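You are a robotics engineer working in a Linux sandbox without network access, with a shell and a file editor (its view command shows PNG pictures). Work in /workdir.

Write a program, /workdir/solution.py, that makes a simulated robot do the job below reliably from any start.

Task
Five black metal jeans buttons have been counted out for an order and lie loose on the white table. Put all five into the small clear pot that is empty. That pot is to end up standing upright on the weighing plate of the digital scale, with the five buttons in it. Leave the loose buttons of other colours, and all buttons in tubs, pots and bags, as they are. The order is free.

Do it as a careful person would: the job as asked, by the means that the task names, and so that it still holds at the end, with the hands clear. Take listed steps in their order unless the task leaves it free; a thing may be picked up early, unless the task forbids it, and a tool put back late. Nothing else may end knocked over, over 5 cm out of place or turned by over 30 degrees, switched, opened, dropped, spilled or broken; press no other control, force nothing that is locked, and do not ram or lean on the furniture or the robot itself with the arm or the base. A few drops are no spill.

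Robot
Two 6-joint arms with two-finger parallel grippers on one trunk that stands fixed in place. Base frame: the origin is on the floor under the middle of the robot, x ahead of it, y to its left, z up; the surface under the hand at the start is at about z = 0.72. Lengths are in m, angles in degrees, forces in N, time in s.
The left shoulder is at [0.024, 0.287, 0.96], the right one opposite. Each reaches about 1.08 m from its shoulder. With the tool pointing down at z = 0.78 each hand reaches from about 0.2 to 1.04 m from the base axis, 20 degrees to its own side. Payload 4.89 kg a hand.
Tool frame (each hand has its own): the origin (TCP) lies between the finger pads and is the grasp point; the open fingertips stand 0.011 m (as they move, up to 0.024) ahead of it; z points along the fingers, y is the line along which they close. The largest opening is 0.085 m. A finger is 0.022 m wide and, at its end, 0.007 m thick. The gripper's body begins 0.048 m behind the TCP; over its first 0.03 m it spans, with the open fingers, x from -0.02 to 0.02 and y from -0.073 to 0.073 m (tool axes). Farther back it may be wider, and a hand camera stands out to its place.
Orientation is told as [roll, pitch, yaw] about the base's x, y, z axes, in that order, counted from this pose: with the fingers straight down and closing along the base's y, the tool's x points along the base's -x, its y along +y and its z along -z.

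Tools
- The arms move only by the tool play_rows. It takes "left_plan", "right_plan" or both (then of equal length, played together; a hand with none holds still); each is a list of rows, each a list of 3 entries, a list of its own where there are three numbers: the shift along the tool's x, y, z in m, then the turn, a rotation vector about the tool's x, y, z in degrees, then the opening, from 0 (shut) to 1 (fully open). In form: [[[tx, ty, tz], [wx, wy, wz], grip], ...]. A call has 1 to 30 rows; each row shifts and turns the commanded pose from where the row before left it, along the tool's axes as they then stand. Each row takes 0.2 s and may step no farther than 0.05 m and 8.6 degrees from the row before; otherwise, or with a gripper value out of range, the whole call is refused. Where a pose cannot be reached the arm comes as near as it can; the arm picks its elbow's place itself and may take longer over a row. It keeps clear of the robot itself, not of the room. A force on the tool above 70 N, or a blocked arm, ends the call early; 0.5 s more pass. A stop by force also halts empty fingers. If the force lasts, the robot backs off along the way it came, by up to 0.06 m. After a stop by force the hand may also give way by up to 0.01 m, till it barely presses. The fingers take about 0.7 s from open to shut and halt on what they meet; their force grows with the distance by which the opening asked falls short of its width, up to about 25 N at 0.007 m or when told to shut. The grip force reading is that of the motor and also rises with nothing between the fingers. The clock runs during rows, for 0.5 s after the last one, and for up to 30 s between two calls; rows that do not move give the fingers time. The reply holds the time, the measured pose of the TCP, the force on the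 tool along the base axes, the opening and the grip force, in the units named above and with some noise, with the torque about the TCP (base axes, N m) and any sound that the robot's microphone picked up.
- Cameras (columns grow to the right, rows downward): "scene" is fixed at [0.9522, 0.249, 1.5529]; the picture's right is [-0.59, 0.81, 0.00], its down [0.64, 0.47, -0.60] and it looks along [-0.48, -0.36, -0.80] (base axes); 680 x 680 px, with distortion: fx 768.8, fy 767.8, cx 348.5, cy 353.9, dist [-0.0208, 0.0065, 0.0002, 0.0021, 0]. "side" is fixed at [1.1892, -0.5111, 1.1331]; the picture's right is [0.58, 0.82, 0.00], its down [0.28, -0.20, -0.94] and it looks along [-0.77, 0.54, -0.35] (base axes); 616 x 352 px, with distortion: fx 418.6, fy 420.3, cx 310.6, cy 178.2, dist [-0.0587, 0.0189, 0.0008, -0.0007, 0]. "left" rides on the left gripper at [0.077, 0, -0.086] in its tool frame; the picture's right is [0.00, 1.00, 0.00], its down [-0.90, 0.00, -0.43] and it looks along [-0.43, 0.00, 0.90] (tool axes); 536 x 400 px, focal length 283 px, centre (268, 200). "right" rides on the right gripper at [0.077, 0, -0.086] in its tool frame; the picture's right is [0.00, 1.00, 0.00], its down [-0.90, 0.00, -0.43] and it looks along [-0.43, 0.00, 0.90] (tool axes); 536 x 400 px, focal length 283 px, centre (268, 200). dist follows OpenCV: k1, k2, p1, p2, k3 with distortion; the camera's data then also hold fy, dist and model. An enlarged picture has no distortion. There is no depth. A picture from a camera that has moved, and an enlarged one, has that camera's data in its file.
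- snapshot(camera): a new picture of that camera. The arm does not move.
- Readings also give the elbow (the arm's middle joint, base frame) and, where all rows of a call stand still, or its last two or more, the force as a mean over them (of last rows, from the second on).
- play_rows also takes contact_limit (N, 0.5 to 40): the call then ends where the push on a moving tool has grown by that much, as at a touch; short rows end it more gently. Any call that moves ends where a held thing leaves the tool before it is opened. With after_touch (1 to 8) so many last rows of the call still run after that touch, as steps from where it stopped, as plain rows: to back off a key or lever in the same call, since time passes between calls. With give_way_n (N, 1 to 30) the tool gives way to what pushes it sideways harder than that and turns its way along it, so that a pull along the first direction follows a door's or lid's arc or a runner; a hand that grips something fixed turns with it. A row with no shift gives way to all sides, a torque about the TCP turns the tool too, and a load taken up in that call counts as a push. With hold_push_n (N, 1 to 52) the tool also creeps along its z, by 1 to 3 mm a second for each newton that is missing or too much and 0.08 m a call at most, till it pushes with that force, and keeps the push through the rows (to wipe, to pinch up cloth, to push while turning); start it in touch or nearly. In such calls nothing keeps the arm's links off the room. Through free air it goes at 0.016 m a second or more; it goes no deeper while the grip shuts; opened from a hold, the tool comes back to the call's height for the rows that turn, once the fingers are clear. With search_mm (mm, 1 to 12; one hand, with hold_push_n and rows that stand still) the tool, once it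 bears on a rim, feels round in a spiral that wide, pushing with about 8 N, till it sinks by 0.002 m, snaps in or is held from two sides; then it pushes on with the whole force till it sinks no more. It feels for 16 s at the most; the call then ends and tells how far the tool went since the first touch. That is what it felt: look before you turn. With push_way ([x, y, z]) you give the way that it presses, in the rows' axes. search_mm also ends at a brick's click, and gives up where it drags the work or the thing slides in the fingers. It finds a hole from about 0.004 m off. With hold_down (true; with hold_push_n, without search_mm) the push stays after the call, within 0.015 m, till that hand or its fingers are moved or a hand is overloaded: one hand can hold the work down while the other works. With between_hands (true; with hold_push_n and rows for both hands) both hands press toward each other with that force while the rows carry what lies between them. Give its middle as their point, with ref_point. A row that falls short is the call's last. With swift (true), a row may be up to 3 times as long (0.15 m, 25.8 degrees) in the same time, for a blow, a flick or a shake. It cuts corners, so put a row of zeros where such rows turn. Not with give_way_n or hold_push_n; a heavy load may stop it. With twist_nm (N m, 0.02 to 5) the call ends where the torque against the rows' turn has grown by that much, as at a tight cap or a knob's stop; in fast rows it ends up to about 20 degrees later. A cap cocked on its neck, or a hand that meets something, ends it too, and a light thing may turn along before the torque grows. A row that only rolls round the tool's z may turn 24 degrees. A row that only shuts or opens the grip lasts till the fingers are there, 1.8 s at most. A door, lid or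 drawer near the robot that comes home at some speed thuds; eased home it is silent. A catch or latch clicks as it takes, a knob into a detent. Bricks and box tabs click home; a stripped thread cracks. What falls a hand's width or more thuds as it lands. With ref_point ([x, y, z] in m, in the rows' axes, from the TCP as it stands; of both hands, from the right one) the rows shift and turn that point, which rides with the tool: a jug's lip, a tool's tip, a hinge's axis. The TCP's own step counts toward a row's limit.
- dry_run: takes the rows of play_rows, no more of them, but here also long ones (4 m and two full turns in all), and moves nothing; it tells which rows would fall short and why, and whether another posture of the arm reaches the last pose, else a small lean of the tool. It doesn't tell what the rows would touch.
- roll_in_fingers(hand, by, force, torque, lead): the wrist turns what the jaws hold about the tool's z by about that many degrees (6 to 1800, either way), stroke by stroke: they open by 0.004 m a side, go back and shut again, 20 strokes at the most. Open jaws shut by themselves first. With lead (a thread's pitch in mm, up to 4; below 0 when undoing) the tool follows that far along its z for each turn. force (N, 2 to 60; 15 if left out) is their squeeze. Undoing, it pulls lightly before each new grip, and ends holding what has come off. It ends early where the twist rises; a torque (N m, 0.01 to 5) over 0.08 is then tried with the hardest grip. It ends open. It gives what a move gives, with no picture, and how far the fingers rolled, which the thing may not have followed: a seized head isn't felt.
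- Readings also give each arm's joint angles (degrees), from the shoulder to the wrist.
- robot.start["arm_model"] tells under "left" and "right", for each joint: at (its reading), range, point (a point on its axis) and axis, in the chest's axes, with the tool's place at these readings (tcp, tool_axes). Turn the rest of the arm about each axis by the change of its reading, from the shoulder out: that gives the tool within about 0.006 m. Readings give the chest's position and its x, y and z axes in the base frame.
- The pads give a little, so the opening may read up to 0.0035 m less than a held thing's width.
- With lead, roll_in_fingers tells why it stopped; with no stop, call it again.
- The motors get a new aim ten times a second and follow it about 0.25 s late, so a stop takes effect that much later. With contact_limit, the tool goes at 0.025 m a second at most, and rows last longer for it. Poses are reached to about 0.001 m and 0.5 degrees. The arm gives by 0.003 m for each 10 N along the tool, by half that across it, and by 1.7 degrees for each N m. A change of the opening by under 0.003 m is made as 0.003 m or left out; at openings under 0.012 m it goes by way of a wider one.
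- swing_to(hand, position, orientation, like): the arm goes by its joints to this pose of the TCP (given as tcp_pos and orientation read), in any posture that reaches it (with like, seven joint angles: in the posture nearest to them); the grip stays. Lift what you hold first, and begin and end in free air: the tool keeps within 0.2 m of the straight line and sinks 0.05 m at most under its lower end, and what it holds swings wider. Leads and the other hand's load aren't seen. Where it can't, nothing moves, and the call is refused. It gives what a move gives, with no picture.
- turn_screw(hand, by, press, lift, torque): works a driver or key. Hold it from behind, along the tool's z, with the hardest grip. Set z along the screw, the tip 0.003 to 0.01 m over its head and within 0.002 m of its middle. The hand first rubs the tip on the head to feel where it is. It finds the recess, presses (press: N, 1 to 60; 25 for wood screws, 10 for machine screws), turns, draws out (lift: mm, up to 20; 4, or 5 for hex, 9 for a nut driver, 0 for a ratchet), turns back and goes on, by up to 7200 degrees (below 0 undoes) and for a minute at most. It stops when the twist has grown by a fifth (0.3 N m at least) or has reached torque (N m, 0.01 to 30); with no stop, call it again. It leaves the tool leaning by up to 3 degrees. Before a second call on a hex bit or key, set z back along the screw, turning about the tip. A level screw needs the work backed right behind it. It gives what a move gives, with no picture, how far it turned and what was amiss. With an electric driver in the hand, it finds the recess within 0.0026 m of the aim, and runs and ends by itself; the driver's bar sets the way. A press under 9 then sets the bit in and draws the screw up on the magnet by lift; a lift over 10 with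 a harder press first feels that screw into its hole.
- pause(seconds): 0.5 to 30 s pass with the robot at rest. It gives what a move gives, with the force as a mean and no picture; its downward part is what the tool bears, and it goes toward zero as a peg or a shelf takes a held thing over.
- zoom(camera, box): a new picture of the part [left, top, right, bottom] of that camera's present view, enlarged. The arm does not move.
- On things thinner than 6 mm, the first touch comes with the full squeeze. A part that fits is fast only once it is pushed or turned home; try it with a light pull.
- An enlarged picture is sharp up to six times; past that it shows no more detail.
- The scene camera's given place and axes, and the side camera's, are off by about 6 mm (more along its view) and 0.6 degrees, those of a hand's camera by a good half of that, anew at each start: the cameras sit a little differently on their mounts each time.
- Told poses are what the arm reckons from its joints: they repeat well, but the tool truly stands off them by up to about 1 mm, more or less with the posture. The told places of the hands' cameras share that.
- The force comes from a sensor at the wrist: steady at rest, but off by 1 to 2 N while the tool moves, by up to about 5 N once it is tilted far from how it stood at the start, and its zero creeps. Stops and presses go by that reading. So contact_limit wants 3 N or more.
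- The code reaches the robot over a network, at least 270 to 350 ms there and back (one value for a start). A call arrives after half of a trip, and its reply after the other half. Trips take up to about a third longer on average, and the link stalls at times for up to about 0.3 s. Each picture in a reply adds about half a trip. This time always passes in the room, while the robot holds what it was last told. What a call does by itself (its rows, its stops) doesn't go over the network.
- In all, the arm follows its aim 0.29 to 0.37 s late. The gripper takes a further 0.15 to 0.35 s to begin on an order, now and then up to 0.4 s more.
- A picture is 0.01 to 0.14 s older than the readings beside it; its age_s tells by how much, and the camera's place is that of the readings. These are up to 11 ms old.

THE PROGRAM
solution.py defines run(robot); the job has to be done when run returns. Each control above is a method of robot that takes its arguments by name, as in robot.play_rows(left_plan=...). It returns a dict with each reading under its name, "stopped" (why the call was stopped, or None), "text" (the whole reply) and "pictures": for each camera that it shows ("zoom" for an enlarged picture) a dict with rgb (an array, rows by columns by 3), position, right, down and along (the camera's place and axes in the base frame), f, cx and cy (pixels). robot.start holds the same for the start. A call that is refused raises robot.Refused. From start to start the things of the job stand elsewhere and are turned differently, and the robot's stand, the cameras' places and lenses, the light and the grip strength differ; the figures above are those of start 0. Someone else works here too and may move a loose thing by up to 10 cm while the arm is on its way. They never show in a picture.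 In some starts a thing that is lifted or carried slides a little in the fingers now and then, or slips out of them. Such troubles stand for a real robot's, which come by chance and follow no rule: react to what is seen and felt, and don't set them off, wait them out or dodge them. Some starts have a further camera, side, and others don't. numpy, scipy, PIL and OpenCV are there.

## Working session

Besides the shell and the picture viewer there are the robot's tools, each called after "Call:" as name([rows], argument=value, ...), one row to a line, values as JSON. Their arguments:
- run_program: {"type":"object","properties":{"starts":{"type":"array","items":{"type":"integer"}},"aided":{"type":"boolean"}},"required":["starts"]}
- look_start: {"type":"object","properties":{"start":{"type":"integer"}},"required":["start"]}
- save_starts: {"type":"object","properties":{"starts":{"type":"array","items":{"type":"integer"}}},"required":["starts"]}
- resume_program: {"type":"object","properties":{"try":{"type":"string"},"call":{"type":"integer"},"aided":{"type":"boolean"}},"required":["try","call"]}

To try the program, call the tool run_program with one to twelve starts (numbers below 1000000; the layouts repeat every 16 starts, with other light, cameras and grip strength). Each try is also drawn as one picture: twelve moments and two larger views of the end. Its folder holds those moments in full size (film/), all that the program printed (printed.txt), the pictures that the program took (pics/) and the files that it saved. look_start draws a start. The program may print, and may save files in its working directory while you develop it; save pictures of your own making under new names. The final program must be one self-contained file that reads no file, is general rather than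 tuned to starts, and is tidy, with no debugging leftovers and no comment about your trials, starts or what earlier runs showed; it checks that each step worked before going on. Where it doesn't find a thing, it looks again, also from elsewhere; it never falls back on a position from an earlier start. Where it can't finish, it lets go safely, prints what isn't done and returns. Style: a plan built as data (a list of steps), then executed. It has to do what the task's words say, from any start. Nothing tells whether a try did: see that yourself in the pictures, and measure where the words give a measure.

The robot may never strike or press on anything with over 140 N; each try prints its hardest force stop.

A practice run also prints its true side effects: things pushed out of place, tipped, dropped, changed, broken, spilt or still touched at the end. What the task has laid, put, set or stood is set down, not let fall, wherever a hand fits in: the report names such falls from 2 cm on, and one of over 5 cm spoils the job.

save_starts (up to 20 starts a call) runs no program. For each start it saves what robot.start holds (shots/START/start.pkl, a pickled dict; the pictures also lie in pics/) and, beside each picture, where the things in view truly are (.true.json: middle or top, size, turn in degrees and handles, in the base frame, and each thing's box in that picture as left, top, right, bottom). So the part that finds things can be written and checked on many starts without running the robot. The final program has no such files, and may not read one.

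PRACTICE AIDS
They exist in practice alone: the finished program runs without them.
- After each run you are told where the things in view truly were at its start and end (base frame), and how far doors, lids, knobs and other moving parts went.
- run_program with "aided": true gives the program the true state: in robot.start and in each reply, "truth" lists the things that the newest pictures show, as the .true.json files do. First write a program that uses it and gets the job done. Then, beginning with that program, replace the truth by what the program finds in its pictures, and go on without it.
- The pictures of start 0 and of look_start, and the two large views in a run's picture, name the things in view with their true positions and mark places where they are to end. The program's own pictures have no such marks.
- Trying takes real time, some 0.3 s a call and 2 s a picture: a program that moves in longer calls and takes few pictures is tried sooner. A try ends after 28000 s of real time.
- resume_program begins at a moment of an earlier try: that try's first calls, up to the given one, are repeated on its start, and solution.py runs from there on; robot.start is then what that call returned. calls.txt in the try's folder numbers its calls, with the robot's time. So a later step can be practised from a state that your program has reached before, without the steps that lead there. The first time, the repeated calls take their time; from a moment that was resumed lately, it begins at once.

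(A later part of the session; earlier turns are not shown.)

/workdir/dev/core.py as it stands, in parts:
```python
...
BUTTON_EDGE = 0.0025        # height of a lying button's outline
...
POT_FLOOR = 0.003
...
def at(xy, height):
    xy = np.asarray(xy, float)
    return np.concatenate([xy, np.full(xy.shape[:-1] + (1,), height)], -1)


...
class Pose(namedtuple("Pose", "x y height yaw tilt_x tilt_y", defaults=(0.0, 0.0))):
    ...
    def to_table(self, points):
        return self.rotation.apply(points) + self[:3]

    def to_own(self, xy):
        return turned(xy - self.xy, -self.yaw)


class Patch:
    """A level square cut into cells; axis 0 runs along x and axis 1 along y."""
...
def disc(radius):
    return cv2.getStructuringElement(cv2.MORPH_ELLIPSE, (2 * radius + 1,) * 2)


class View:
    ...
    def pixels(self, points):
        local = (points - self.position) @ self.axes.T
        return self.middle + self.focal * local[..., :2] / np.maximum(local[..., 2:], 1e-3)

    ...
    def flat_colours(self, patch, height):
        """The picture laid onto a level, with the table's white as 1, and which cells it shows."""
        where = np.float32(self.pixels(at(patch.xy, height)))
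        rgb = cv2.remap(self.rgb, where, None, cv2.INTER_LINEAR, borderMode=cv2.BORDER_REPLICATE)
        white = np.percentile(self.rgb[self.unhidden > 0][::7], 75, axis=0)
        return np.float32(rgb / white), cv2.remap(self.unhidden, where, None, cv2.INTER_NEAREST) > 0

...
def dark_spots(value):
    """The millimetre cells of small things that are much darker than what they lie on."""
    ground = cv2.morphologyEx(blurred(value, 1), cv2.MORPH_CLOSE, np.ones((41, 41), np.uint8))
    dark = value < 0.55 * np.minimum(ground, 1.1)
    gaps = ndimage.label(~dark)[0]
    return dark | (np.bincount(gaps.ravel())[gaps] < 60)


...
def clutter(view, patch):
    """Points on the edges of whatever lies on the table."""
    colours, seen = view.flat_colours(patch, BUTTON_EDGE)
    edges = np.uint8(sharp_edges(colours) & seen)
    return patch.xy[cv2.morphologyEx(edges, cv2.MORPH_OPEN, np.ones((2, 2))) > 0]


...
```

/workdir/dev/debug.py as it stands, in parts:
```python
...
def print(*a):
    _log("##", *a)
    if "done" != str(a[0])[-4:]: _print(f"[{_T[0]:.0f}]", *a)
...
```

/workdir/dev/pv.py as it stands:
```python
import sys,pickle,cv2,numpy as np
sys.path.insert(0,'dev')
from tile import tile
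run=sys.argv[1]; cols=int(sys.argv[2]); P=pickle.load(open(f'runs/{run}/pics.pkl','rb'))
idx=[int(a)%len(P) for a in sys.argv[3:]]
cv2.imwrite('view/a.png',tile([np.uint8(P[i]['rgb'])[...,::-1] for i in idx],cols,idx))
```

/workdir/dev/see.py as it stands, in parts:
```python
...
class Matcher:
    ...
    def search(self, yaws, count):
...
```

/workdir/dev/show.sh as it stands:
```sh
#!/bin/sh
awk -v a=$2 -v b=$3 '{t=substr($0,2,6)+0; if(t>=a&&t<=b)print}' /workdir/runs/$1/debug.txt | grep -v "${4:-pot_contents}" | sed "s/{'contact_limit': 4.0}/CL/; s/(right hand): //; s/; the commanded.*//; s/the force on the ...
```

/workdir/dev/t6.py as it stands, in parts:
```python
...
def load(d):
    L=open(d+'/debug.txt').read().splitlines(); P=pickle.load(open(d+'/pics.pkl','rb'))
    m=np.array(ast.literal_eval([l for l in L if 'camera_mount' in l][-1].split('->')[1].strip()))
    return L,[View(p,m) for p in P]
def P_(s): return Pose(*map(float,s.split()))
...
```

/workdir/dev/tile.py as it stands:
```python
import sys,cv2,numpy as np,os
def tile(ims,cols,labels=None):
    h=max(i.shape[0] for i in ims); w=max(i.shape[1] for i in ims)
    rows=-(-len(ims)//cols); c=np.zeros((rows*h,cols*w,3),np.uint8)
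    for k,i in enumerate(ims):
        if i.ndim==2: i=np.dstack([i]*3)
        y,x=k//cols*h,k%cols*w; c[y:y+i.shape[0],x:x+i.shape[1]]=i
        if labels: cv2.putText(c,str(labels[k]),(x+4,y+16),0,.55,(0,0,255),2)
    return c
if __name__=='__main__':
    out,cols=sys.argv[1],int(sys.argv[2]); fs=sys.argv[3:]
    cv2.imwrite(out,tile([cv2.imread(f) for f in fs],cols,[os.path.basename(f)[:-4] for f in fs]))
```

```bash
cd /workdir && dev/show.sh 016_start23 84 222 "pot_contents\|lower \[" | cut -c1-190 | grep -v "play r . \+to.*0.0240/0 " | tail -75
```

```text
[ 132.3] search_outline [[V17] POT  0.0000 1]  -> [[0.5875 P(0.6546 -0.0876 0.0000 4.8)]]
[ 132.3] is_still_there [V17 POT P(0.6543 -0.0879 0.0000 2.8)]  -> True
[ 132.3] confirm_pot []  -> None
[ 136.7]   play r 16 CL to P(0.6317 -0.0780 -0.0002 2.8) got P(0.6313 -0.0786 0.0069 2.7 0.0 -0.1) w 0.0057/0.0033/20 F [-0.6, 0.2, 0.8] stopped in row 15 touch
[ 138.3]   play r 1  to P(0.6316 -0.0782 0.0069 2.8 0.0 -0.0) got P(0.6312 -0.0786 0.0069 2.7 0.0 -0.1) w 0.0140/0.0140/0 F [-0.8, 0.1, 0.0] 
[ 139.9]   play r 3  to P(0.6314 -0.0784 0.0730 2.7 0.0 -0.1) got P(0.6314 -0.0785 0.0731 2.7 0.0 -0.1) w 0.0140/0.0140/0 F [0.2, 0.2, -1.2] 
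[ 141.3] picture 18
[ 141.3] search_outline [[V18] POT  0.0000 2]  -> [[0.6344 P(0.6546 -0.0876 0.0000 3.3)] [-0.0225 P(0.6902 -0.1915 0.0000 -0.5)]]
[ 141.3] fit_free [V18] [0.6572 P(0.6538 -0.0875 -0.0007 3.7 -0.0 1.3)]
[ 141.3] inspect_pot [ [0.6543, -0.0879] 2.8306 2]  -> P(0.6546 -0.0876 0.0000 3.3)
[ 141.3] ## put button 2 into the pot: done
[ 143.3] picture 19
[ 143.3] search_outline [[V19] POT  0.0000 2]  -> [[0.6530 P(0.6548 -0.0878 0.0000 3.3)] [0.0005 P(0.6904 -0.1913 0.0000 86.3)]]
[ 143.3] fit_free [V19] [0.6575 P(0.6546 -0.0876 -0.0007 3.6 0.1 0.5)]
[ 143.3] inspect_pot [ [0.6546, -0.0876] 3.3096 2]  -> P(0.6548 -0.0878 0.0000 3.3)
[ 145.9]   play r 4  to P(0.8415 -0.0769 0.1500 3.3) got P(0.8410 -0.0764 0.1492 3.5 -0.3 0.3) w 0.0853/0.0850/0 F [-1.1, 0.3, -0.5] 
[ 145.9] picture 20
[ 145.9] buttons_in [ V20 ]  -> []
[ 148.6]   play r 4  to P(0.7253 0.0265 0.1500 3.3) got P(0.7250 0.0269 0.1497 3.5 0.2 -0.1) w 0.0853/0.0850/0 F [-0.5, 0.2, -0.3] 
[ 148.6] picture 21
[ 148.6] buttons_in [ V21 ]  -> [[0.716, -0.0819]]
[ 148.6] ## find button 3: done
[ 151.2]   play r 4  to P(0.6553 -0.0878 0.2500 3.3) got P(0.6558 -0.0879 0.2496 3.5 0.2 0.0) w 0.0853/0.0850/0 F [-0.3, 0.3, -0.4] 
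[ 151.2] picture 22
[ 155.4]   play r 12  to P(0.6083 -0.0905 0.0567 93.3 0.5 -8.0) got P(0.6081 -0.0908 0.0570 93.2 0.2 -7.9) w 0.0281/0.0280/0 F [-0.3, -0.1, 0.4] 
[ 155.4] picture 23
[ 155.4] search_outline [[V23] POT  0.0000 1]  -> [[0.6546 P(0.6520 -0.0883 0.0000 4.6)]]
[ 155.4] is_still_there [V23 POT P(0.6548 -0.0878 0.0000 3.3)]  -> True
[ 155.4] confirm_pot []  -> None
[ 159.0]   play r 10 CL to P(0.6131 -0.0902 0.0230 93.3 0.5 -8.0) got P(0.6130 -0.0904 0.0238 93.3 0.3 -7.8) w 0.0281/0.0280/0 F [-0.6, 0.7, 0.3] 
[ 160.6]   play r 1  to P(0.6130 -0.0903 0.0233 93.3 0.4 -7.9) got P(0.6130 -0.0904 0.0238 93.3 0.3 -7.8) w 0.0083/0.0080/0 F [-0.6, 0.6, 0.5] 
[ 162.5]   play r 1  to P(0.6130 -0.0903 0.0235 93.3 0.3 -7.9) got P(0.6132 -0.0904 0.0240 93.3 0.3 -8.0) w 0.0044/0.0000/19 F [-0.1, 0.9, 1.0] 
[ 164.3]   play r 4  to P(0.6131 -0.0904 0.0670 93.3 0.3 -7.9) got P(0.6124 -0.0903 0.0662 93.3 0.3 -7.8) w 0.0044/0.0000/18 F [-0.5, 0.1, -0.6] 
[ 165.4]   play r 1  to P(0.6131 -0.0902 0.0670 93.3 0.5 -8.0) got P(0.6128 -0.0903 0.0675 93.3 0.7 -8.2) w 0.0044/0.0000/19 F [-0.2, 0.5, -0.1] 
[ 169.1]   play r 19 CL to P(0.6131 -0.0902 0.0090 93.3 0.5 -8.0) got P(0.6130 -0.0902 0.0238 93.2 0.5 -8.4) w 0.0044/0.0000/18 F [-0.2, 0.7, 0.9] stopped in row 14 touch
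[ 174.1] picture 24
[ 174.1] search_outline [[V24] POT  0.0000 2]  -> [[0.6945 P(0.6559 -0.0861 0.0000 3.4)] [0.0039 P(0.5665 -0.1048 0.0000 2.0)]]
[ 174.1] fit_free [V24] [0.7173 P(0.6552 -0.0859 -0.0011 3.2 0.5 1.4)]
[ 174.1] inspect_pot [ [0.6548, -0.0878] 93.3219 2]  -> P(0.6559 -0.0861 0.0000 3.4)
[ 174.1] ## make room at button 3: not yet
[ 178.1]   play r 11  to P(0.6564 -0.0861 0.2500 3.4) got P(0.6565 -0.0863 0.2501 3.4 -0.1 -0.1) w 0.0853/0.0850/0 F [-0.2, 0.2, -0.7] 
[ 178.1] picture 25
[ 182.1]   play r 12  to P(0.6095 -0.0889 0.0567 93.4 0.5 -8.0) got P(0.6092 -0.0892 0.0567 93.6 0.4 -8.1) w 0.0281/0.0280/0 F [-0.3, 1.0, 0.8] 
[ 182.1] picture 26
[ 182.1] search_outline [[V26] POT  0.0000 1]  -> [[0.6701 P(0.6541 -0.0880 0.0000 3.8)]]
[ 182.1] is_still_there [V26 POT P(0.6559 -0.0861 0.0000 3.4)]  -> True
[ 182.1] confirm_pot []  -> None
[ 185.9]   play r 10 CL to P(0.6142 -0.0886 0.0230 93.4 0.5 -8.0) got P(0.6142 -0.0888 0.0228 93.5 0.4 -8.1) w 0.0281/0.0280/0 F [0.0, 1.2, 0.1] 
[ 187.5]   play r 1  to P(0.6142 -0.0887 0.0229 93.4 0.4 -8.0) got P(0.6142 -0.0888 0.0228 93.5 0.8 -7.8) w 0.0083/0.0080/0 F [0.0, 1.0, 0.2] 
[ 189.1]   play r 1  to P(0.6142 -0.0887 0.0229 93.4 0.6 -7.9) got P(0.6144 -0.0887 0.0231 93.5 0.7 -7.9) w 0.0044/0.0000/19 F [-0.4, 0.9, 0.8] 
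[ 190.9]   play r 4  to P(0.6143 -0.0887 0.0670 93.5 0.6 -7.9) got P(0.6140 -0.0886 0.0669 93.5 0.8 -7.7) w 0.0044/0.0000/19 F [-0.3, 0.8, -0.4] 
[ 192.7]   play r 4  to P(0.5942 -0.0186 0.0670 93.4 0.5 -8.0) got P(0.5940 -0.0181 0.0665 93.4 0.4 -8.1) w 0.0044/0.0000/18 F [-0.3, 0.4, -0.4] 
[ 195.3]   play r 18 CL to P(0.5942 -0.0186 0.0090 93.4 0.5 -8.0) got P(0.5949 -0.0183 0.0351 93.4 0.4 -8.0) w 0.0044/0.0000/19 F [-0.4, 0.5, -0.7] stopped in row 9 touch
[ 196.9]   play r 12 CL to P(0.5942 -0.0186 0.0090 93.4 0.5 -8.0) got P(0.5944 -0.0186 0.0306 93.5 0.4 -8.1) w 0.0044/0.0000/19 F [0.0, 0.8, 0.7] stopped in row 3 touch
[ 198.3]   play r 11 CL to P(0.5942 -0.0186 0.0090 93.4 0.5 -8.0) got P(0.5945 -0.0186 0.0301 93.5 0.4 -8.1) w 0.0044/0.0000/18 F [0.5, 0.4, 0.2] stopped in row 3 touch
[ 203.3] picture 27
[ 203.3] search_outline [[V27] POT  0.0000 2]  -> [[0.5805 P(0.6366 -0.0129 0.0000 5.6)] [-0.0164 P(0.5435 -0.0026 0.0000 1.5)]]
[ 203.3] fit_free [V27] [0.7520 P(0.6357 -0.0180 0.0036 3.9 -7.9 -0.2)]
[ 205.6] picture 28
[ 205.6] search_outline [[V27 V28] POT  0.0000 2]  -> [[0.6071 P(0.6368 -0.0127 0.0000 4.5)] [-0.0162 P(0.7339 0.0317 0.0000 88.6)]]
[ 205.6] fit_free [V27 V28] [0.7404 P(0.6356 -0.0177 0.0052 3.5 -7.9 0.9)]
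[ 208.1] picture 29
[ 208.1] search_outline [[V27 V28 V29] POT  0.0000 2]  -> [[0.6021 P(0.6362 -0.0126 0.0000 3.5)] [0.1060 P(0.7260 0.0013 0.0000 0.6)]]
[ 208.1] fit_free [V27 V28 V29] [0.7235 P(0.6359 -0.0180 0.0055 3.5 -8.2 0.2)]
[ 208.1] inspect_pot [ [0.6359, -0.0161] 93.3555 2]  -> P(0.6359 -0.0180 0.0055 3.5 -8.2 0.2)
[ 208.1] ## make room at button 3: done
[ 212.4]   play r 11  to P(0.7768 -0.0782 0.1200 3.5) got P(0.7770 -0.0785 0.1198 3.4 0.2 0.1) w 0.0239/0.0240/0 F [-1.1, 1.0, -0.7] 
[ 212.4] picture 30
[ 212.4] buttons_in [ V30 ]  -> [[0.7113, -0.0797]]
[ 212.4] best_grip [ V30 [0.7113, -0.0797]]  -> [3.4685 0.0050]
[ 214.4] picture 31
[ 214.4] search_outline [[V31] POT  0.0055 1]  -> [[0.5454 P(0.6365 -0.0192 0.0055 5.5)]]
[ 214.4] buttons_in [ V31 ]  -> [[0.712, -0.0794]]
[ 214.4] hover_over_button [ [0.716, -0.0819]]  -> P(0.7166 -0.0792 0.0000 3.5)
[ 219.7]   play r 19 CL to P(0.7166 -0.0792 -0.0060 3.5) got P(0.7165 -0.0791 -0.0006 3.5 0.2 0.1) w 0.0239/0.0240/0 F [-0.5, 0.3, 0.4] stopped in row 19 touch
```

```bash
cd /workdir && cat > dev/t8.py <<'E'
import sys; sys.path.insert(0,'dev')
from t6 import *
from tile import tile
L,V=load('runs/016_start23')
ims=[]
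for i in (22,25,27):
    v=V[i]; im=np.uint8(v.rgb)[...,::-1].copy()
    if i<27:
        c=clutter(v,Patch(np.array([.655,-.087]),0.2))
        for p in v.pixels(at(c,BUTTON_EDGE)).round().astype(int): im[min(p[1],399),min(p[0],535)]=(0,0,255)
    ims.append(im)
cv2.imwrite('view/a.png',tile(ims,3,[22,25,27]))
E
python dev/t8.py
```

```text
(no output)
```

View /workdir/view/a.png

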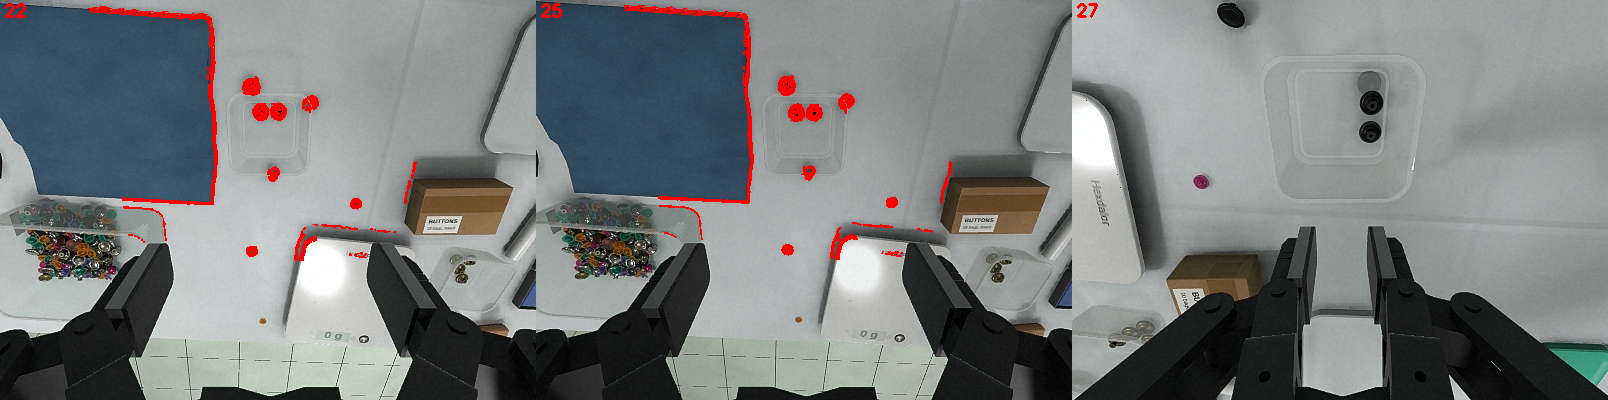

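```bash
cd /workdir && dev/show.sh 016_start25 288 335 "lower \[\|  play" | cut -c1-250 | head -50; echo; dev/show.sh 016_start18 324 366 "lower \[\|  play\|pot_cont" | cut -c1-200 | head -50
```

```text
[ 289.7] INJECT pot P(0.7725 -0.0499 0.0669 84.5 -0.8 -7.9)
[ 293.6] ## stand the pot on the weighing plate: done
[ 297.4] picture 42
[ 297.4] search_outline [[V42] POT  0 5]  -> [[0.5219 P(0.8529 0.1769 0.0000 83.2)] [0.1839 P(0.7828 -0.0612 0.0000 87.3)] [0.1042 P(0.7966 0.3137 0.0000 0.3)] [-0.0133 P(0.6071 0.1727 0.0000 0.8)] [-0.0700 P(0.5815 -0.2
[ 297.4] pot_contents [V42 P(0.7828 -0.0612 0.0000 87.3)]  -> C(5,1046,False)
[ 297.4] search_outline [[V42] POT  0.0180 5]  -> [[0.5061 P(0.8387 0.1688 0.0180 82.9)] [0.2550 P(0.7681 -0.0570 0.0180 87.0)] [0.0598 P(0.7855 0.3010 0.0180 2.0)] [-0.0279 P(0.5823 -0.2290 0.0180 85.9)] [-0.0345 P(0.60
[ 297.4] pot_contents [V42 P(0.7681 -0.0570 0.0180 87.0)]  -> C(5,964,False)
[ 301.6] picture 43
[ 301.6] search_outline [[V43] POT  0.0000 2]  -> [[0.2732 P(0.7789 -0.0547 0.0000 3.9)] [0.1667 P(0.7531 0.0146 0.0000 -0.3)]]
[ 301.6] fit_free [V43] [0.5023 P(0.7772 -0.0574 0.0136 -1.7 0.4 -2.0)]
[ 301.6] pot_contents [V43 P(0.7772 -0.0574 0.0136 -1.7 0.4 -2.0)]  -> C(5,1010,False)
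[ 303.8] picture 44
[ 303.8] search_outline [[V43 V44] POT  0.0000 2]  -> [[0.3393 P(0.7736 -0.0577 0.0000 -1.6)] [0.1453 P(0.7553 0.0145 0.0000 -0.7)]]
[ 303.8] fit_free [V43 V44] [0.3988 P(0.7715 -0.0575 0.0131 -0.3 0.8 4.4)]
[ 303.8] pot_contents [V43 P(0.7736 -0.0577 0.0000 -1.6)]  -> C(5,1134,False)
[ 303.8] pot_contents [V44 P(0.7736 -0.0577 0.0000 -1.6)]  -> C(5,1094,False)
[ 303.8] inspect_pot [ [0.7681, -0.057] -2.9816 5]  -> P(0.7736 -0.0577 0.0000 -1.6)
[ 303.8] ## find the pot: done
[ 307.7] picture 45
[ 307.7] search_outline [[V45] SCALE  0 2]  -> [[0.7496 P(0.9141 0.0014 0.0000 356.2)] [0.2146 P(0.6691 0.1038 0.0000 8.6)]]
[ 307.7] inspect_scale [ [0.9142, 0.001]]  -> P(0.9141 0.0014 0.0000 356.2)
[ 311.0] picture 46
[ 311.0] search_outline [[V46] POT  0.0000 1]  -> [[0.2268 P(0.8001 -0.0440 0.0000 -1.7)]]
[ 311.0] is_still_there [V46 POT P(0.7736 -0.0577 0.0000 -1.6)]  -> False
[ 314.8] picture 47
[ 314.8] search_outline [[V47] POT  0.0000 2]  -> [[0.3915 P(0.7760 -0.0558 0.0000 0.9)] [-0.0629 P(0.8647 -0.0422 0.0000 86.2)]]
[ 314.8] fit_free [V47] [0.4497 P(0.7775 -0.0554 0.0040 0.2 1.0 -3.5)]
[ 314.8] pot_contents [V47 P(0.7760 -0.0558 0.0000 0.9)]  -> C(5,1087,False)
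[ 314.8] inspect_pot [ [0.7736, -0.0577] 88.4252 5]  -> P(0.7760 -0.0558 0.0000 0.9)
[ 314.8] confirm_pot []  RAISED Setback('the pot is not where it was seen')
[ 314.8] ## stand the pot on the weighing plate: the pot is not where it was seen
[ 317.8] picture 48
[ 317.8] search_outline [[V48] SCALE  0 2]  -> [[0.7815 P(0.9139 0.0012 0.0000 356.2)] [-0.0432 P(0.9191 0.1693 0.0000 177.5)]]
[ 317.8] inspect_scale [ [0.9141, 0.0014]]  -> P(0.9139 0.0012 0.0000 356.2)
[ 320.8] picture 49
[ 320.8] search_outline [[V49] POT  0.0000 1]  -> [[0.2015 P(0.7999 -0.0411 0.0000 -0.3)]]
[ 320.8] is_still_there [V49 POT P(0.7760 -0.0558 0.0000 0.9)]  -> False
[ 324.1] picture 50
[ 324.1] search_outline [[V50] POT  0.0000 2]  -> [[0.3645 P(0.7760 -0.0542 0.0000 2.9)] [-0.0784 P(0.8642 -0.0419 0.0000 85.7)]]
[ 324.1] fit_free [V50] [0.4753 P(0.7863 -0.0570 0.0115 -2.2 -0.3 -22.0)]
[ 324.1] pot_contents [V50 P(0.7760 -0.0542 0.0000 2.9)]  -> C(5,1076,False)
[ 324.1] inspect_pot [ [0.776, -0.0558] 90.7930 5]  -> P(0.7760 -0.0542 0.0000 2.9)
[ 324.1] confirm_pot []  RAISED Setback('the pot is not where it was seen')
[ 324.1] ## stand the pot on the weighing plate: the pot is not where it was seen
[ 327.0] picture 51
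[ 327.0] search_outline [[V51] SCALE  0 2]  -> [[0.7931 P(0.9142 0.0012 0.0000 356.2)] [0.2305 P(0.9165 0.0351 0.0000 356.0)]]
[ 327.0] inspect_scale [ [0.9139, 0.0012]]  -> P(0.9142 0.0012 0.0000 356.2)
[ 329.8] picture 52
[ 329.8] search_outline [[V52] POT  0.0000 1]  -> [[0.1908 P(0.7982 -0.0436 0.0000 0.6)]]
[ 329.8] is_still_there [V52 POT P(0.7760 -0.0542 0.0000 2.9)]  -> False

[ 324.8] INJECT pot P(0.7408 -0.0425 0.0671 91.7 0.3 -7.9)
[ 328.1] ## stand the pot on the weighing plate: done
[ 332.1] picture 49
[ 332.1] search_outline [[V49] POT  0 5]  -> [[0.5225 P(0.8060 0.1768 0.0000 85.5)] [0.4047 P(0.9256 0.1680 0.0000 7.0)] [0.3109 P(0.7920 -0.0484 0.0000 90.1)] [0.1200 P(0.6588 0.2223 0.0000 2.9)] [0.
[ 332.1] search_outline [[V49] POT  0.0180 5]  -> [[0.5212 P(0.7929 0.1693 0.0180 84.4)] [0.4123 P(0.9089 0.1598 0.0180 6.8)] [0.3590 P(0.7783 -0.0442 0.0180 1.8)] [0.1359 P(0.6532 0.2090 0.0180 5.7)]
[ 337.3] picture 50
[ 337.3] search_outline [[V49 V50] POT  0 5]  -> [[0.5182 P(0.8054 0.1763 0.0000 84.2)] [0.4550 P(0.9260 0.1666 0.0000 7.9)] [0.4178 P(0.3324 0.1938 0.0000 -1.4)] [0.2904 P(0.7514 0.3119 0.0000 88.1)]
[ 337.3] search_outline [[V49 V50] POT  0.0180 5]  -> [[0.4280 P(0.9101 0.1575 0.0180 8.6)] [0.4221 P(0.3460 0.1816 0.0180 -1.2)] [0.3920 P(0.7781 -0.0436 0.0180 1.5)] [0.3875 P(0.7967 0.1652 0.0180 -
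[ 340.8] picture 51
[ 340.8] search_outline [[V49 V50 V51] POT  0 5]  -> [[0.4855 P(0.8056 0.1766 0.0000 83.3)] [0.4222 P(0.3319 0.1938 0.0000 -1.1)] [0.4181 P(0.9268 0.1666 0.0000 7.3)] [0.3237 P(0.7901 -0.0431 0.0000 0
[ 340.8] search_outline [[V49 V50 V51] POT  0.0180 5]  -> [[0.4306 P(0.7781 -0.0428 0.0180 1.0)] [0.4254 P(0.3460 0.1813 0.0180 -1.4)] [0.3243 P(0.7915 0.1650 0.0180 86.7)] [0.2913 P(0.9096 0.1537 0.0
[ 344.9] picture 52
[ 344.9] search_outline [[V50 V51 V52] POT  0 5]  -> [[0.4902 P(0.3098 0.2138 0.0000 1.7)] [0.4353 P(0.8055 0.1768 0.0000 82.1)] [0.3544 P(0.7922 -0.0411 0.0000 0.3)] [0.3163 P(0.9280 0.1658 0.0000 9.
[ 344.9] search_outline [[V50 V51 V52] POT  0.0180 5]  -> [[0.4643 P(0.7781 -0.0421 0.0180 0.9)] [0.4326 P(0.3243 0.2011 0.0180 0.3)] [0.2738 P(0.7630 0.2943 0.0180 1.6)] [0.2300 P(0.7889 0.1645 0.018
[ 349.6] picture 53
[ 349.6] search_outline [[V51 V52 V53] POT  0 5]  -> [[0.5883 P(0.3093 0.2111 0.0000 0.6)] [0.4573 P(0.8062 0.1765 0.0000 81.6)] [0.3944 P(0.7922 -0.0429 0.0000 -0.1)] [0.3068 P(0.9284 0.1666 0.0000 8
[ 349.6] search_outline [[V51 V52 V53] POT  0.0180 5]  -> [[0.5014 P(0.3232 0.2033 0.0180 -0.4)] [0.4943 P(0.7786 -0.0418 0.0180 -0.2)] [0.3170 P(0.7923 0.1704 0.0180 85.1)] [0.2438 P(0.9088 0.1610 0.
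[ 354.4] picture 54
[ 354.4] search_outline [[V52 V53 V54] POT  0 5]  -> [[0.5019 P(0.8059 0.1763 0.0000 82.9)] [0.4818 P(0.3093 0.2112 0.0000 0.3)] [0.3836 P(0.9270 0.1663 0.0000 9.0)] [0.2224 P(0.7630 0.3075 0.0000 87.
[ 354.4] search_outline [[V52 V53 V54] POT  0.0180 5]  -> [[0.4521 P(0.7779 -0.0420 0.0180 1.1)] [0.4382 P(0.3233 0.2031 0.0180 -1.0)] [0.2589 P(0.7687 0.2882 0.0180 -0.4)] [0.2584 P(0.9115 0.1603 0.0
[ 359.1] picture 55
[ 359.1] search_outline [[V53 V54 V55] POT  0 5]  -> [[0.4897 P(0.8062 0.1761 0.0000 84.2)] [0.4654 P(0.9265 0.1665 0.0000 8.2)] [0.4421 P(0.3250 0.2095 0.0000 0.6)] [0.3131 P(0.7479 0.3081 0.0000 87.
[ 359.1] search_outline [[V53 V54 V55] POT  0.0180 5]  -> [[0.4414 P(0.3378 0.2031 0.0180 -0.1)] [0.4406 P(0.7768 -0.0428 0.0180 1.8)] [0.2827 P(0.7986 0.1640 0.0180 84.2)] [0.2795 P(0.9163 0.1512 0.0
[ 364.5] picture 56
[ 364.5] search_outline [[V54 V55 V56] POT  0 5]  -> [[0.4829 P(0.8053 0.1768 0.0000 84.6)] [0.4389 P(0.9262 0.1659 0.0000 8.8)] [0.3617 P(0.3494 0.1931 0.0000 84.1)] [0.3236 P(0.7892 -0.0341 0.0000 3
[ 364.5] search_outline [[V54 V55 V56] POT  0.0180 5]  -> [[0.4423 P(0.7768 -0.0429 0.0180 3.0)] [0.3072 P(0.8023 0.1622 0.0180 85.7)] [0.3008 P(0.3695 0.1757 0.0180 84.1)] [0.2767 P(0.9162 0.1523 0.0
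[ 364.5] ## find the pot: the pot is not in sight
[ 364.5] search_outline [[V54 V55 V56] POT  0 5]  -> [[0.4829 P(0.8053 0.1768 0.0000 84.6)] [0.4389 P(0.9262 0.1659 0.0000 8.8)] [0.3617 P(0.3494 0.1931 0.0000 84.1)] [0.3236 P(0.7892 -0.0341 0.0000 3
[ 364.5] search_outline [[V54 V55 V56] POT  0.0180 5]  -> [[0.4423 P(0.7768 -0.0429 0.0180 3.0)] [0.3072 P(0.8023 0.1622 0.0180 85.7)] [0.3008 P(0.3695 0.1757 0.0180 84.1)] [0.2767 P(0.9162 0.1523 0.0
```

```bash
cd /workdir && dev/show.sh 016_start18 324 420 "xxx" | grep "pot_contents.*P(0.7[6-9].. -0.0\|inspect_pot\|fit_free" | cut -c1-130 | awk 'NR%2==0' | head -60; python dev/pv.py 016_start18 3 49 51 54 ; cp view/a.png view/b.png; python dev/pv.py 016_start25 3 43 44 46 47 50 42
```

```text
[ 332.1] pot_contents [V49 P(0.7783 -0.0442 0.0180 1.8)]  -> C(0,0,True)
[ 337.3] pot_contents [V49 P(0.7781 -0.0436 0.0180 1.5)]  -> C(0,0,True)
[ 340.8] pot_contents [V49 P(0.7781 -0.0428 0.0180 1.0)]  -> C(0,0,True)
[ 344.9] pot_contents [V51 P(0.7922 -0.0411 0.0000 0.3)]  -> C(1,219,True)
[ 344.9] pot_contents [V51 P(0.7781 -0.0421 0.0180 0.9)]  -> C(1,198,False)
[ 349.6] pot_contents [V51 P(0.7922 -0.0429 0.0000 -0.1)]  -> C(1,216,True)
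[ 349.6] pot_contents [V52 P(0.7786 -0.0418 0.0180 -0.2)]  -> C(0,0,True)
[ 359.1] pot_contents [V53 P(0.7868 -0.0369 0.0000 4.0)]  -> C(4,812,False)
[ 359.1] pot_contents [V55 P(0.7868 -0.0369 0.0000 4.0)]  -> C(2,346,True)
[ 359.1] pot_contents [V54 P(0.7768 -0.0428 0.0180 1.8)]  -> C(5,920,False)
[ 364.5] pot_contents [V54 P(0.7892 -0.0341 0.0000 3.5)]  -> C(5,956,False)
[ 364.5] pot_contents [V54 P(0.7768 -0.0429 0.0180 3.0)]  -> C(5,925,False)
[ 364.5] pot_contents [V54 P(0.7892 -0.0341 0.0000 3.5)]  -> C(5,956,False)
[ 364.5] pot_contents [V54 P(0.7768 -0.0429 0.0180 3.0)]  -> C(5,925,False)
[ 370.8] pot_contents [V55 P(0.7902 -0.0335 0.0000 1.6)]  -> C(2,348,True)
[ 376.8] pot_contents [V56 P(0.7904 -0.0362 0.0000 0.5)]  -> C(2,435,False)
[ 376.8] pot_contents [V56 P(0.7782 -0.0425 0.0180 2.4)]  -> C(2,389,False)
[ 381.3] pot_contents [V57 P(0.7890 -0.0410 0.0000 1.6)]  -> C(0,0,True)
[ 386.0] pot_contents [V58 P(0.7922 -0.0409 0.0000 1.0)]  -> C(4,787,False)
[ 386.0] pot_contents [V60 P(0.7922 -0.0409 0.0000 1.0)]  -> C(0,0,True)
[ 386.0] pot_contents [V59 P(0.7781 -0.0421 0.0180 1.1)]  -> C(1,194,False)
[ 390.9] pot_contents [V59 P(0.7917 -0.0428 0.0000 1.0)]  -> C(1,212,True)
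[ 390.9] pot_contents [V60 P(0.7779 -0.0418 0.0180 0.2)]  -> C(0,0,True)
[ 400.6] pot_contents [V61 P(0.7767 -0.0424 0.0180 1.8)]  -> C(4,752,False)
[ 400.6] pot_contents [V63 P(0.7767 -0.0424 0.0180 1.8)]  -> C(1,172,True)
[ 405.6] pot_contents [V63 P(0.7899 -0.0355 0.0000 2.0)]  -> C(2,369,True)
[ 405.6] pot_contents [V63 P(0.7767 -0.0423 0.0180 2.3)]  -> C(1,171,True)
[ 405.6] pot_contents [V63 P(0.7899 -0.0355 0.0000 2.0)]  -> C(2,369,True)
[ 405.6] pot_contents [V63 P(0.7767 -0.0423 0.0180 2.3)]  -> C(1,171,True)
[ 411.4] pot_contents [V63 P(0.7780 -0.0431 0.0180 1.0)]  -> C(2,341,True)
[ 416.2] pot_contents [V66 P(0.7762 -0.0431 0.0180 1.9)]  -> C(3,598,False)
[ 418.6] pot_contents [V66 P(0.7768 -0.0435 0.0180 1.9)]  -> C(3,599,False)
[ 418.6] inspect_pot [ [0.869, -0.0326] -1.5711 5]  -> P(0.7768 -0.0435 0.0180 1.9)
```

View /workdir/view/a.png

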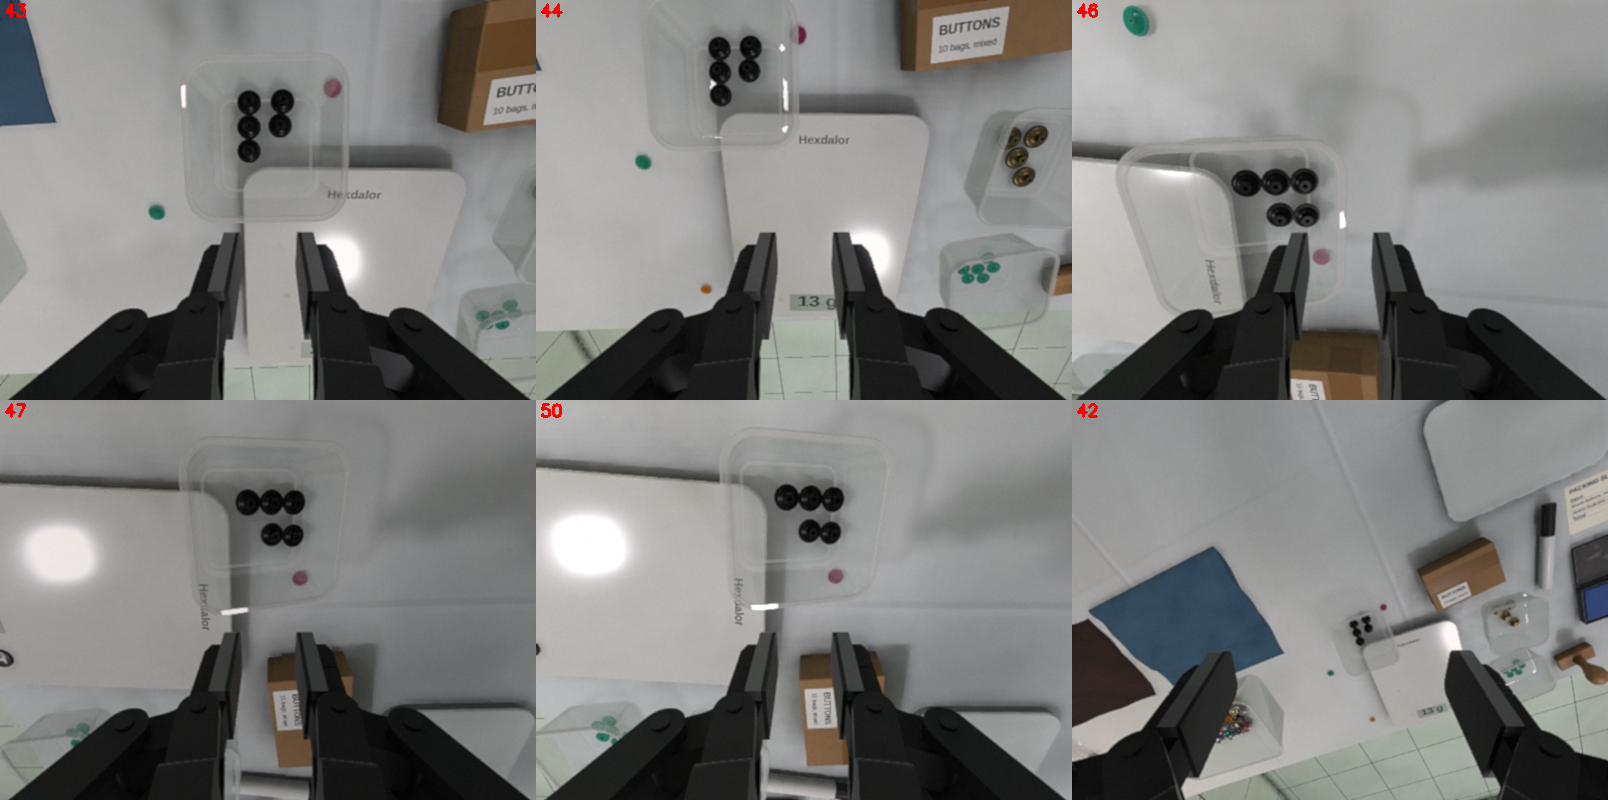

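View /workdir/view/b.png

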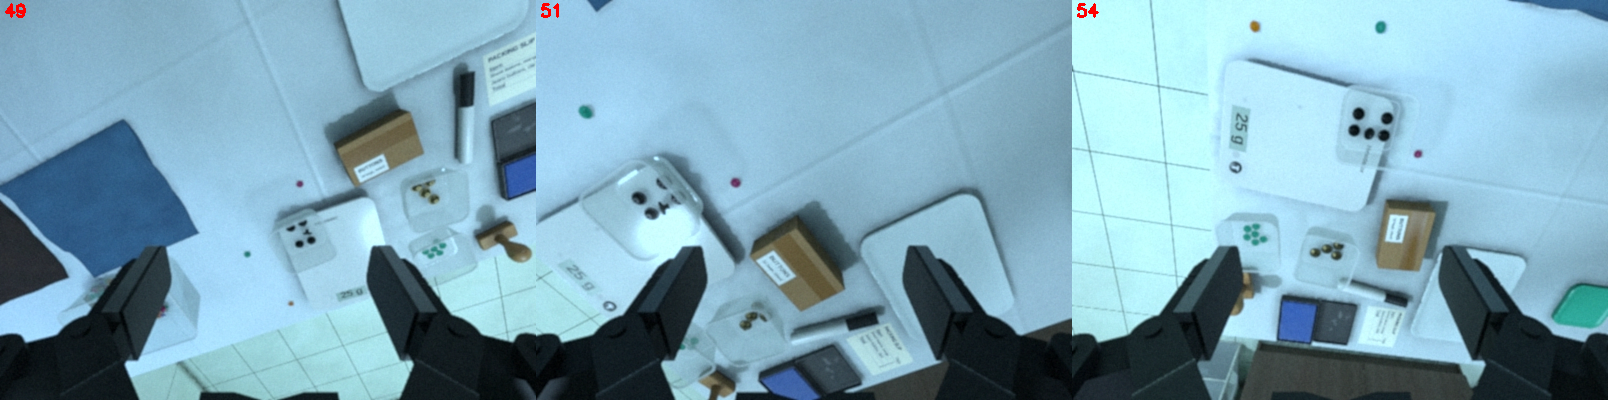

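```bash
cd /workdir && cat > dev/t8.py <<'E'
import sys; sys.path.insert(0,'dev')
from t6 import *
from tile import tile
np.set_printoptions(precision=3,suppress=True)
def blobs(view,pot):
    floor = pot.to_table([0, 0, POT_FLOOR + BUTTON_EDGE])
    patch = Patch(floor[:2], 0.07)
    colours, seen = view.flat_colours(patch, floor[2])
    from_middle = abs(pot.to_own(patch.xy)).max(2)
    dark = dark_spots(colours.max(2)) & seen & (from_middle < 0.040)
    labels, n = ndimage.label(cv2.morphologyEx(np.uint8(dark), cv2.MORPH_OPEN, disc(2)))
    out=[]
    for l in range(1,n+1):
        c=colours[labels==l]; d=c[c.max(1) <= np.median(c.max(1))].mean(0)
        out.append((len(c),d))
    return out,colours
if __name__=='__main__':
  L,V=load('runs/016_start18'); ims=[];lab=[]
  for l in L:
    m=re.search(r'pot_contents \[V(\d+) P\(([^)]*)\)\]  -> (.*)',l)
    if m:
        p=P_(m[2]); i=int(m[1])
        if p.x>0.76 and abs(p.y)<0.06 and p.height>0.01 and V[i].position[2]<0.28 and i not in lab:
            b,c=blobs(V[i],p); print(i,m[2],m[3],*[f"{n}:{d}" for n,d in b]); ims.append(np.uint8(V[i].rgb)[...,::-1]); lab.append(i)
  cv2.imwrite('view/a.png',tile(ims[:3]+ims[-3:],3,lab[:3]+lab[-3:]))
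E
python dev/t8.py
```

```text
66 0.7762 -0.0431 0.0180 1.9 0.0 0.0 C(3,598,False) 179:[0.068 0.094 0.094] 209:[0.042 0.065 0.069] 208:[0.059 0.079 0.082]
67 0.7768 -0.0435 0.0180 1.9 0.0 0.0 C(5,985,False) 215:[0.066 0.086 0.097] 204:[0.073 0.099 0.11 ] 157:[0.103 0.129 0.134] 206:[0.085 0.109 0.12 ] 203:[0.071 0.095 0.103]
106 0.7726 -0.0430 0.0180 2.2 0.0 0.0 C(3,592,False) 179:[0.072 0.098 0.098] 203:[0.041 0.064 0.068] 211:[0.055 0.076 0.079]
107 0.7730 -0.0432 0.0180 1.9 0.0 0.0 C(5,985,False) 216:[0.059 0.082 0.091] 210:[0.074 0.099 0.11 ] 151:[0.099 0.13  0.133] 205:[0.08  0.105 0.115] 207:[0.069 0.094 0.102]
111 0.8481 0.0022 0.0180 86.0 0.0 0.0 C(5,1012,False) 210:[0.06  0.082 0.09 ] 209:[0.069 0.091 0.098] 176:[0.092 0.114 0.121] 207:[0.08  0.101 0.11 ] 209:[0.081 0.103 0.111]
```

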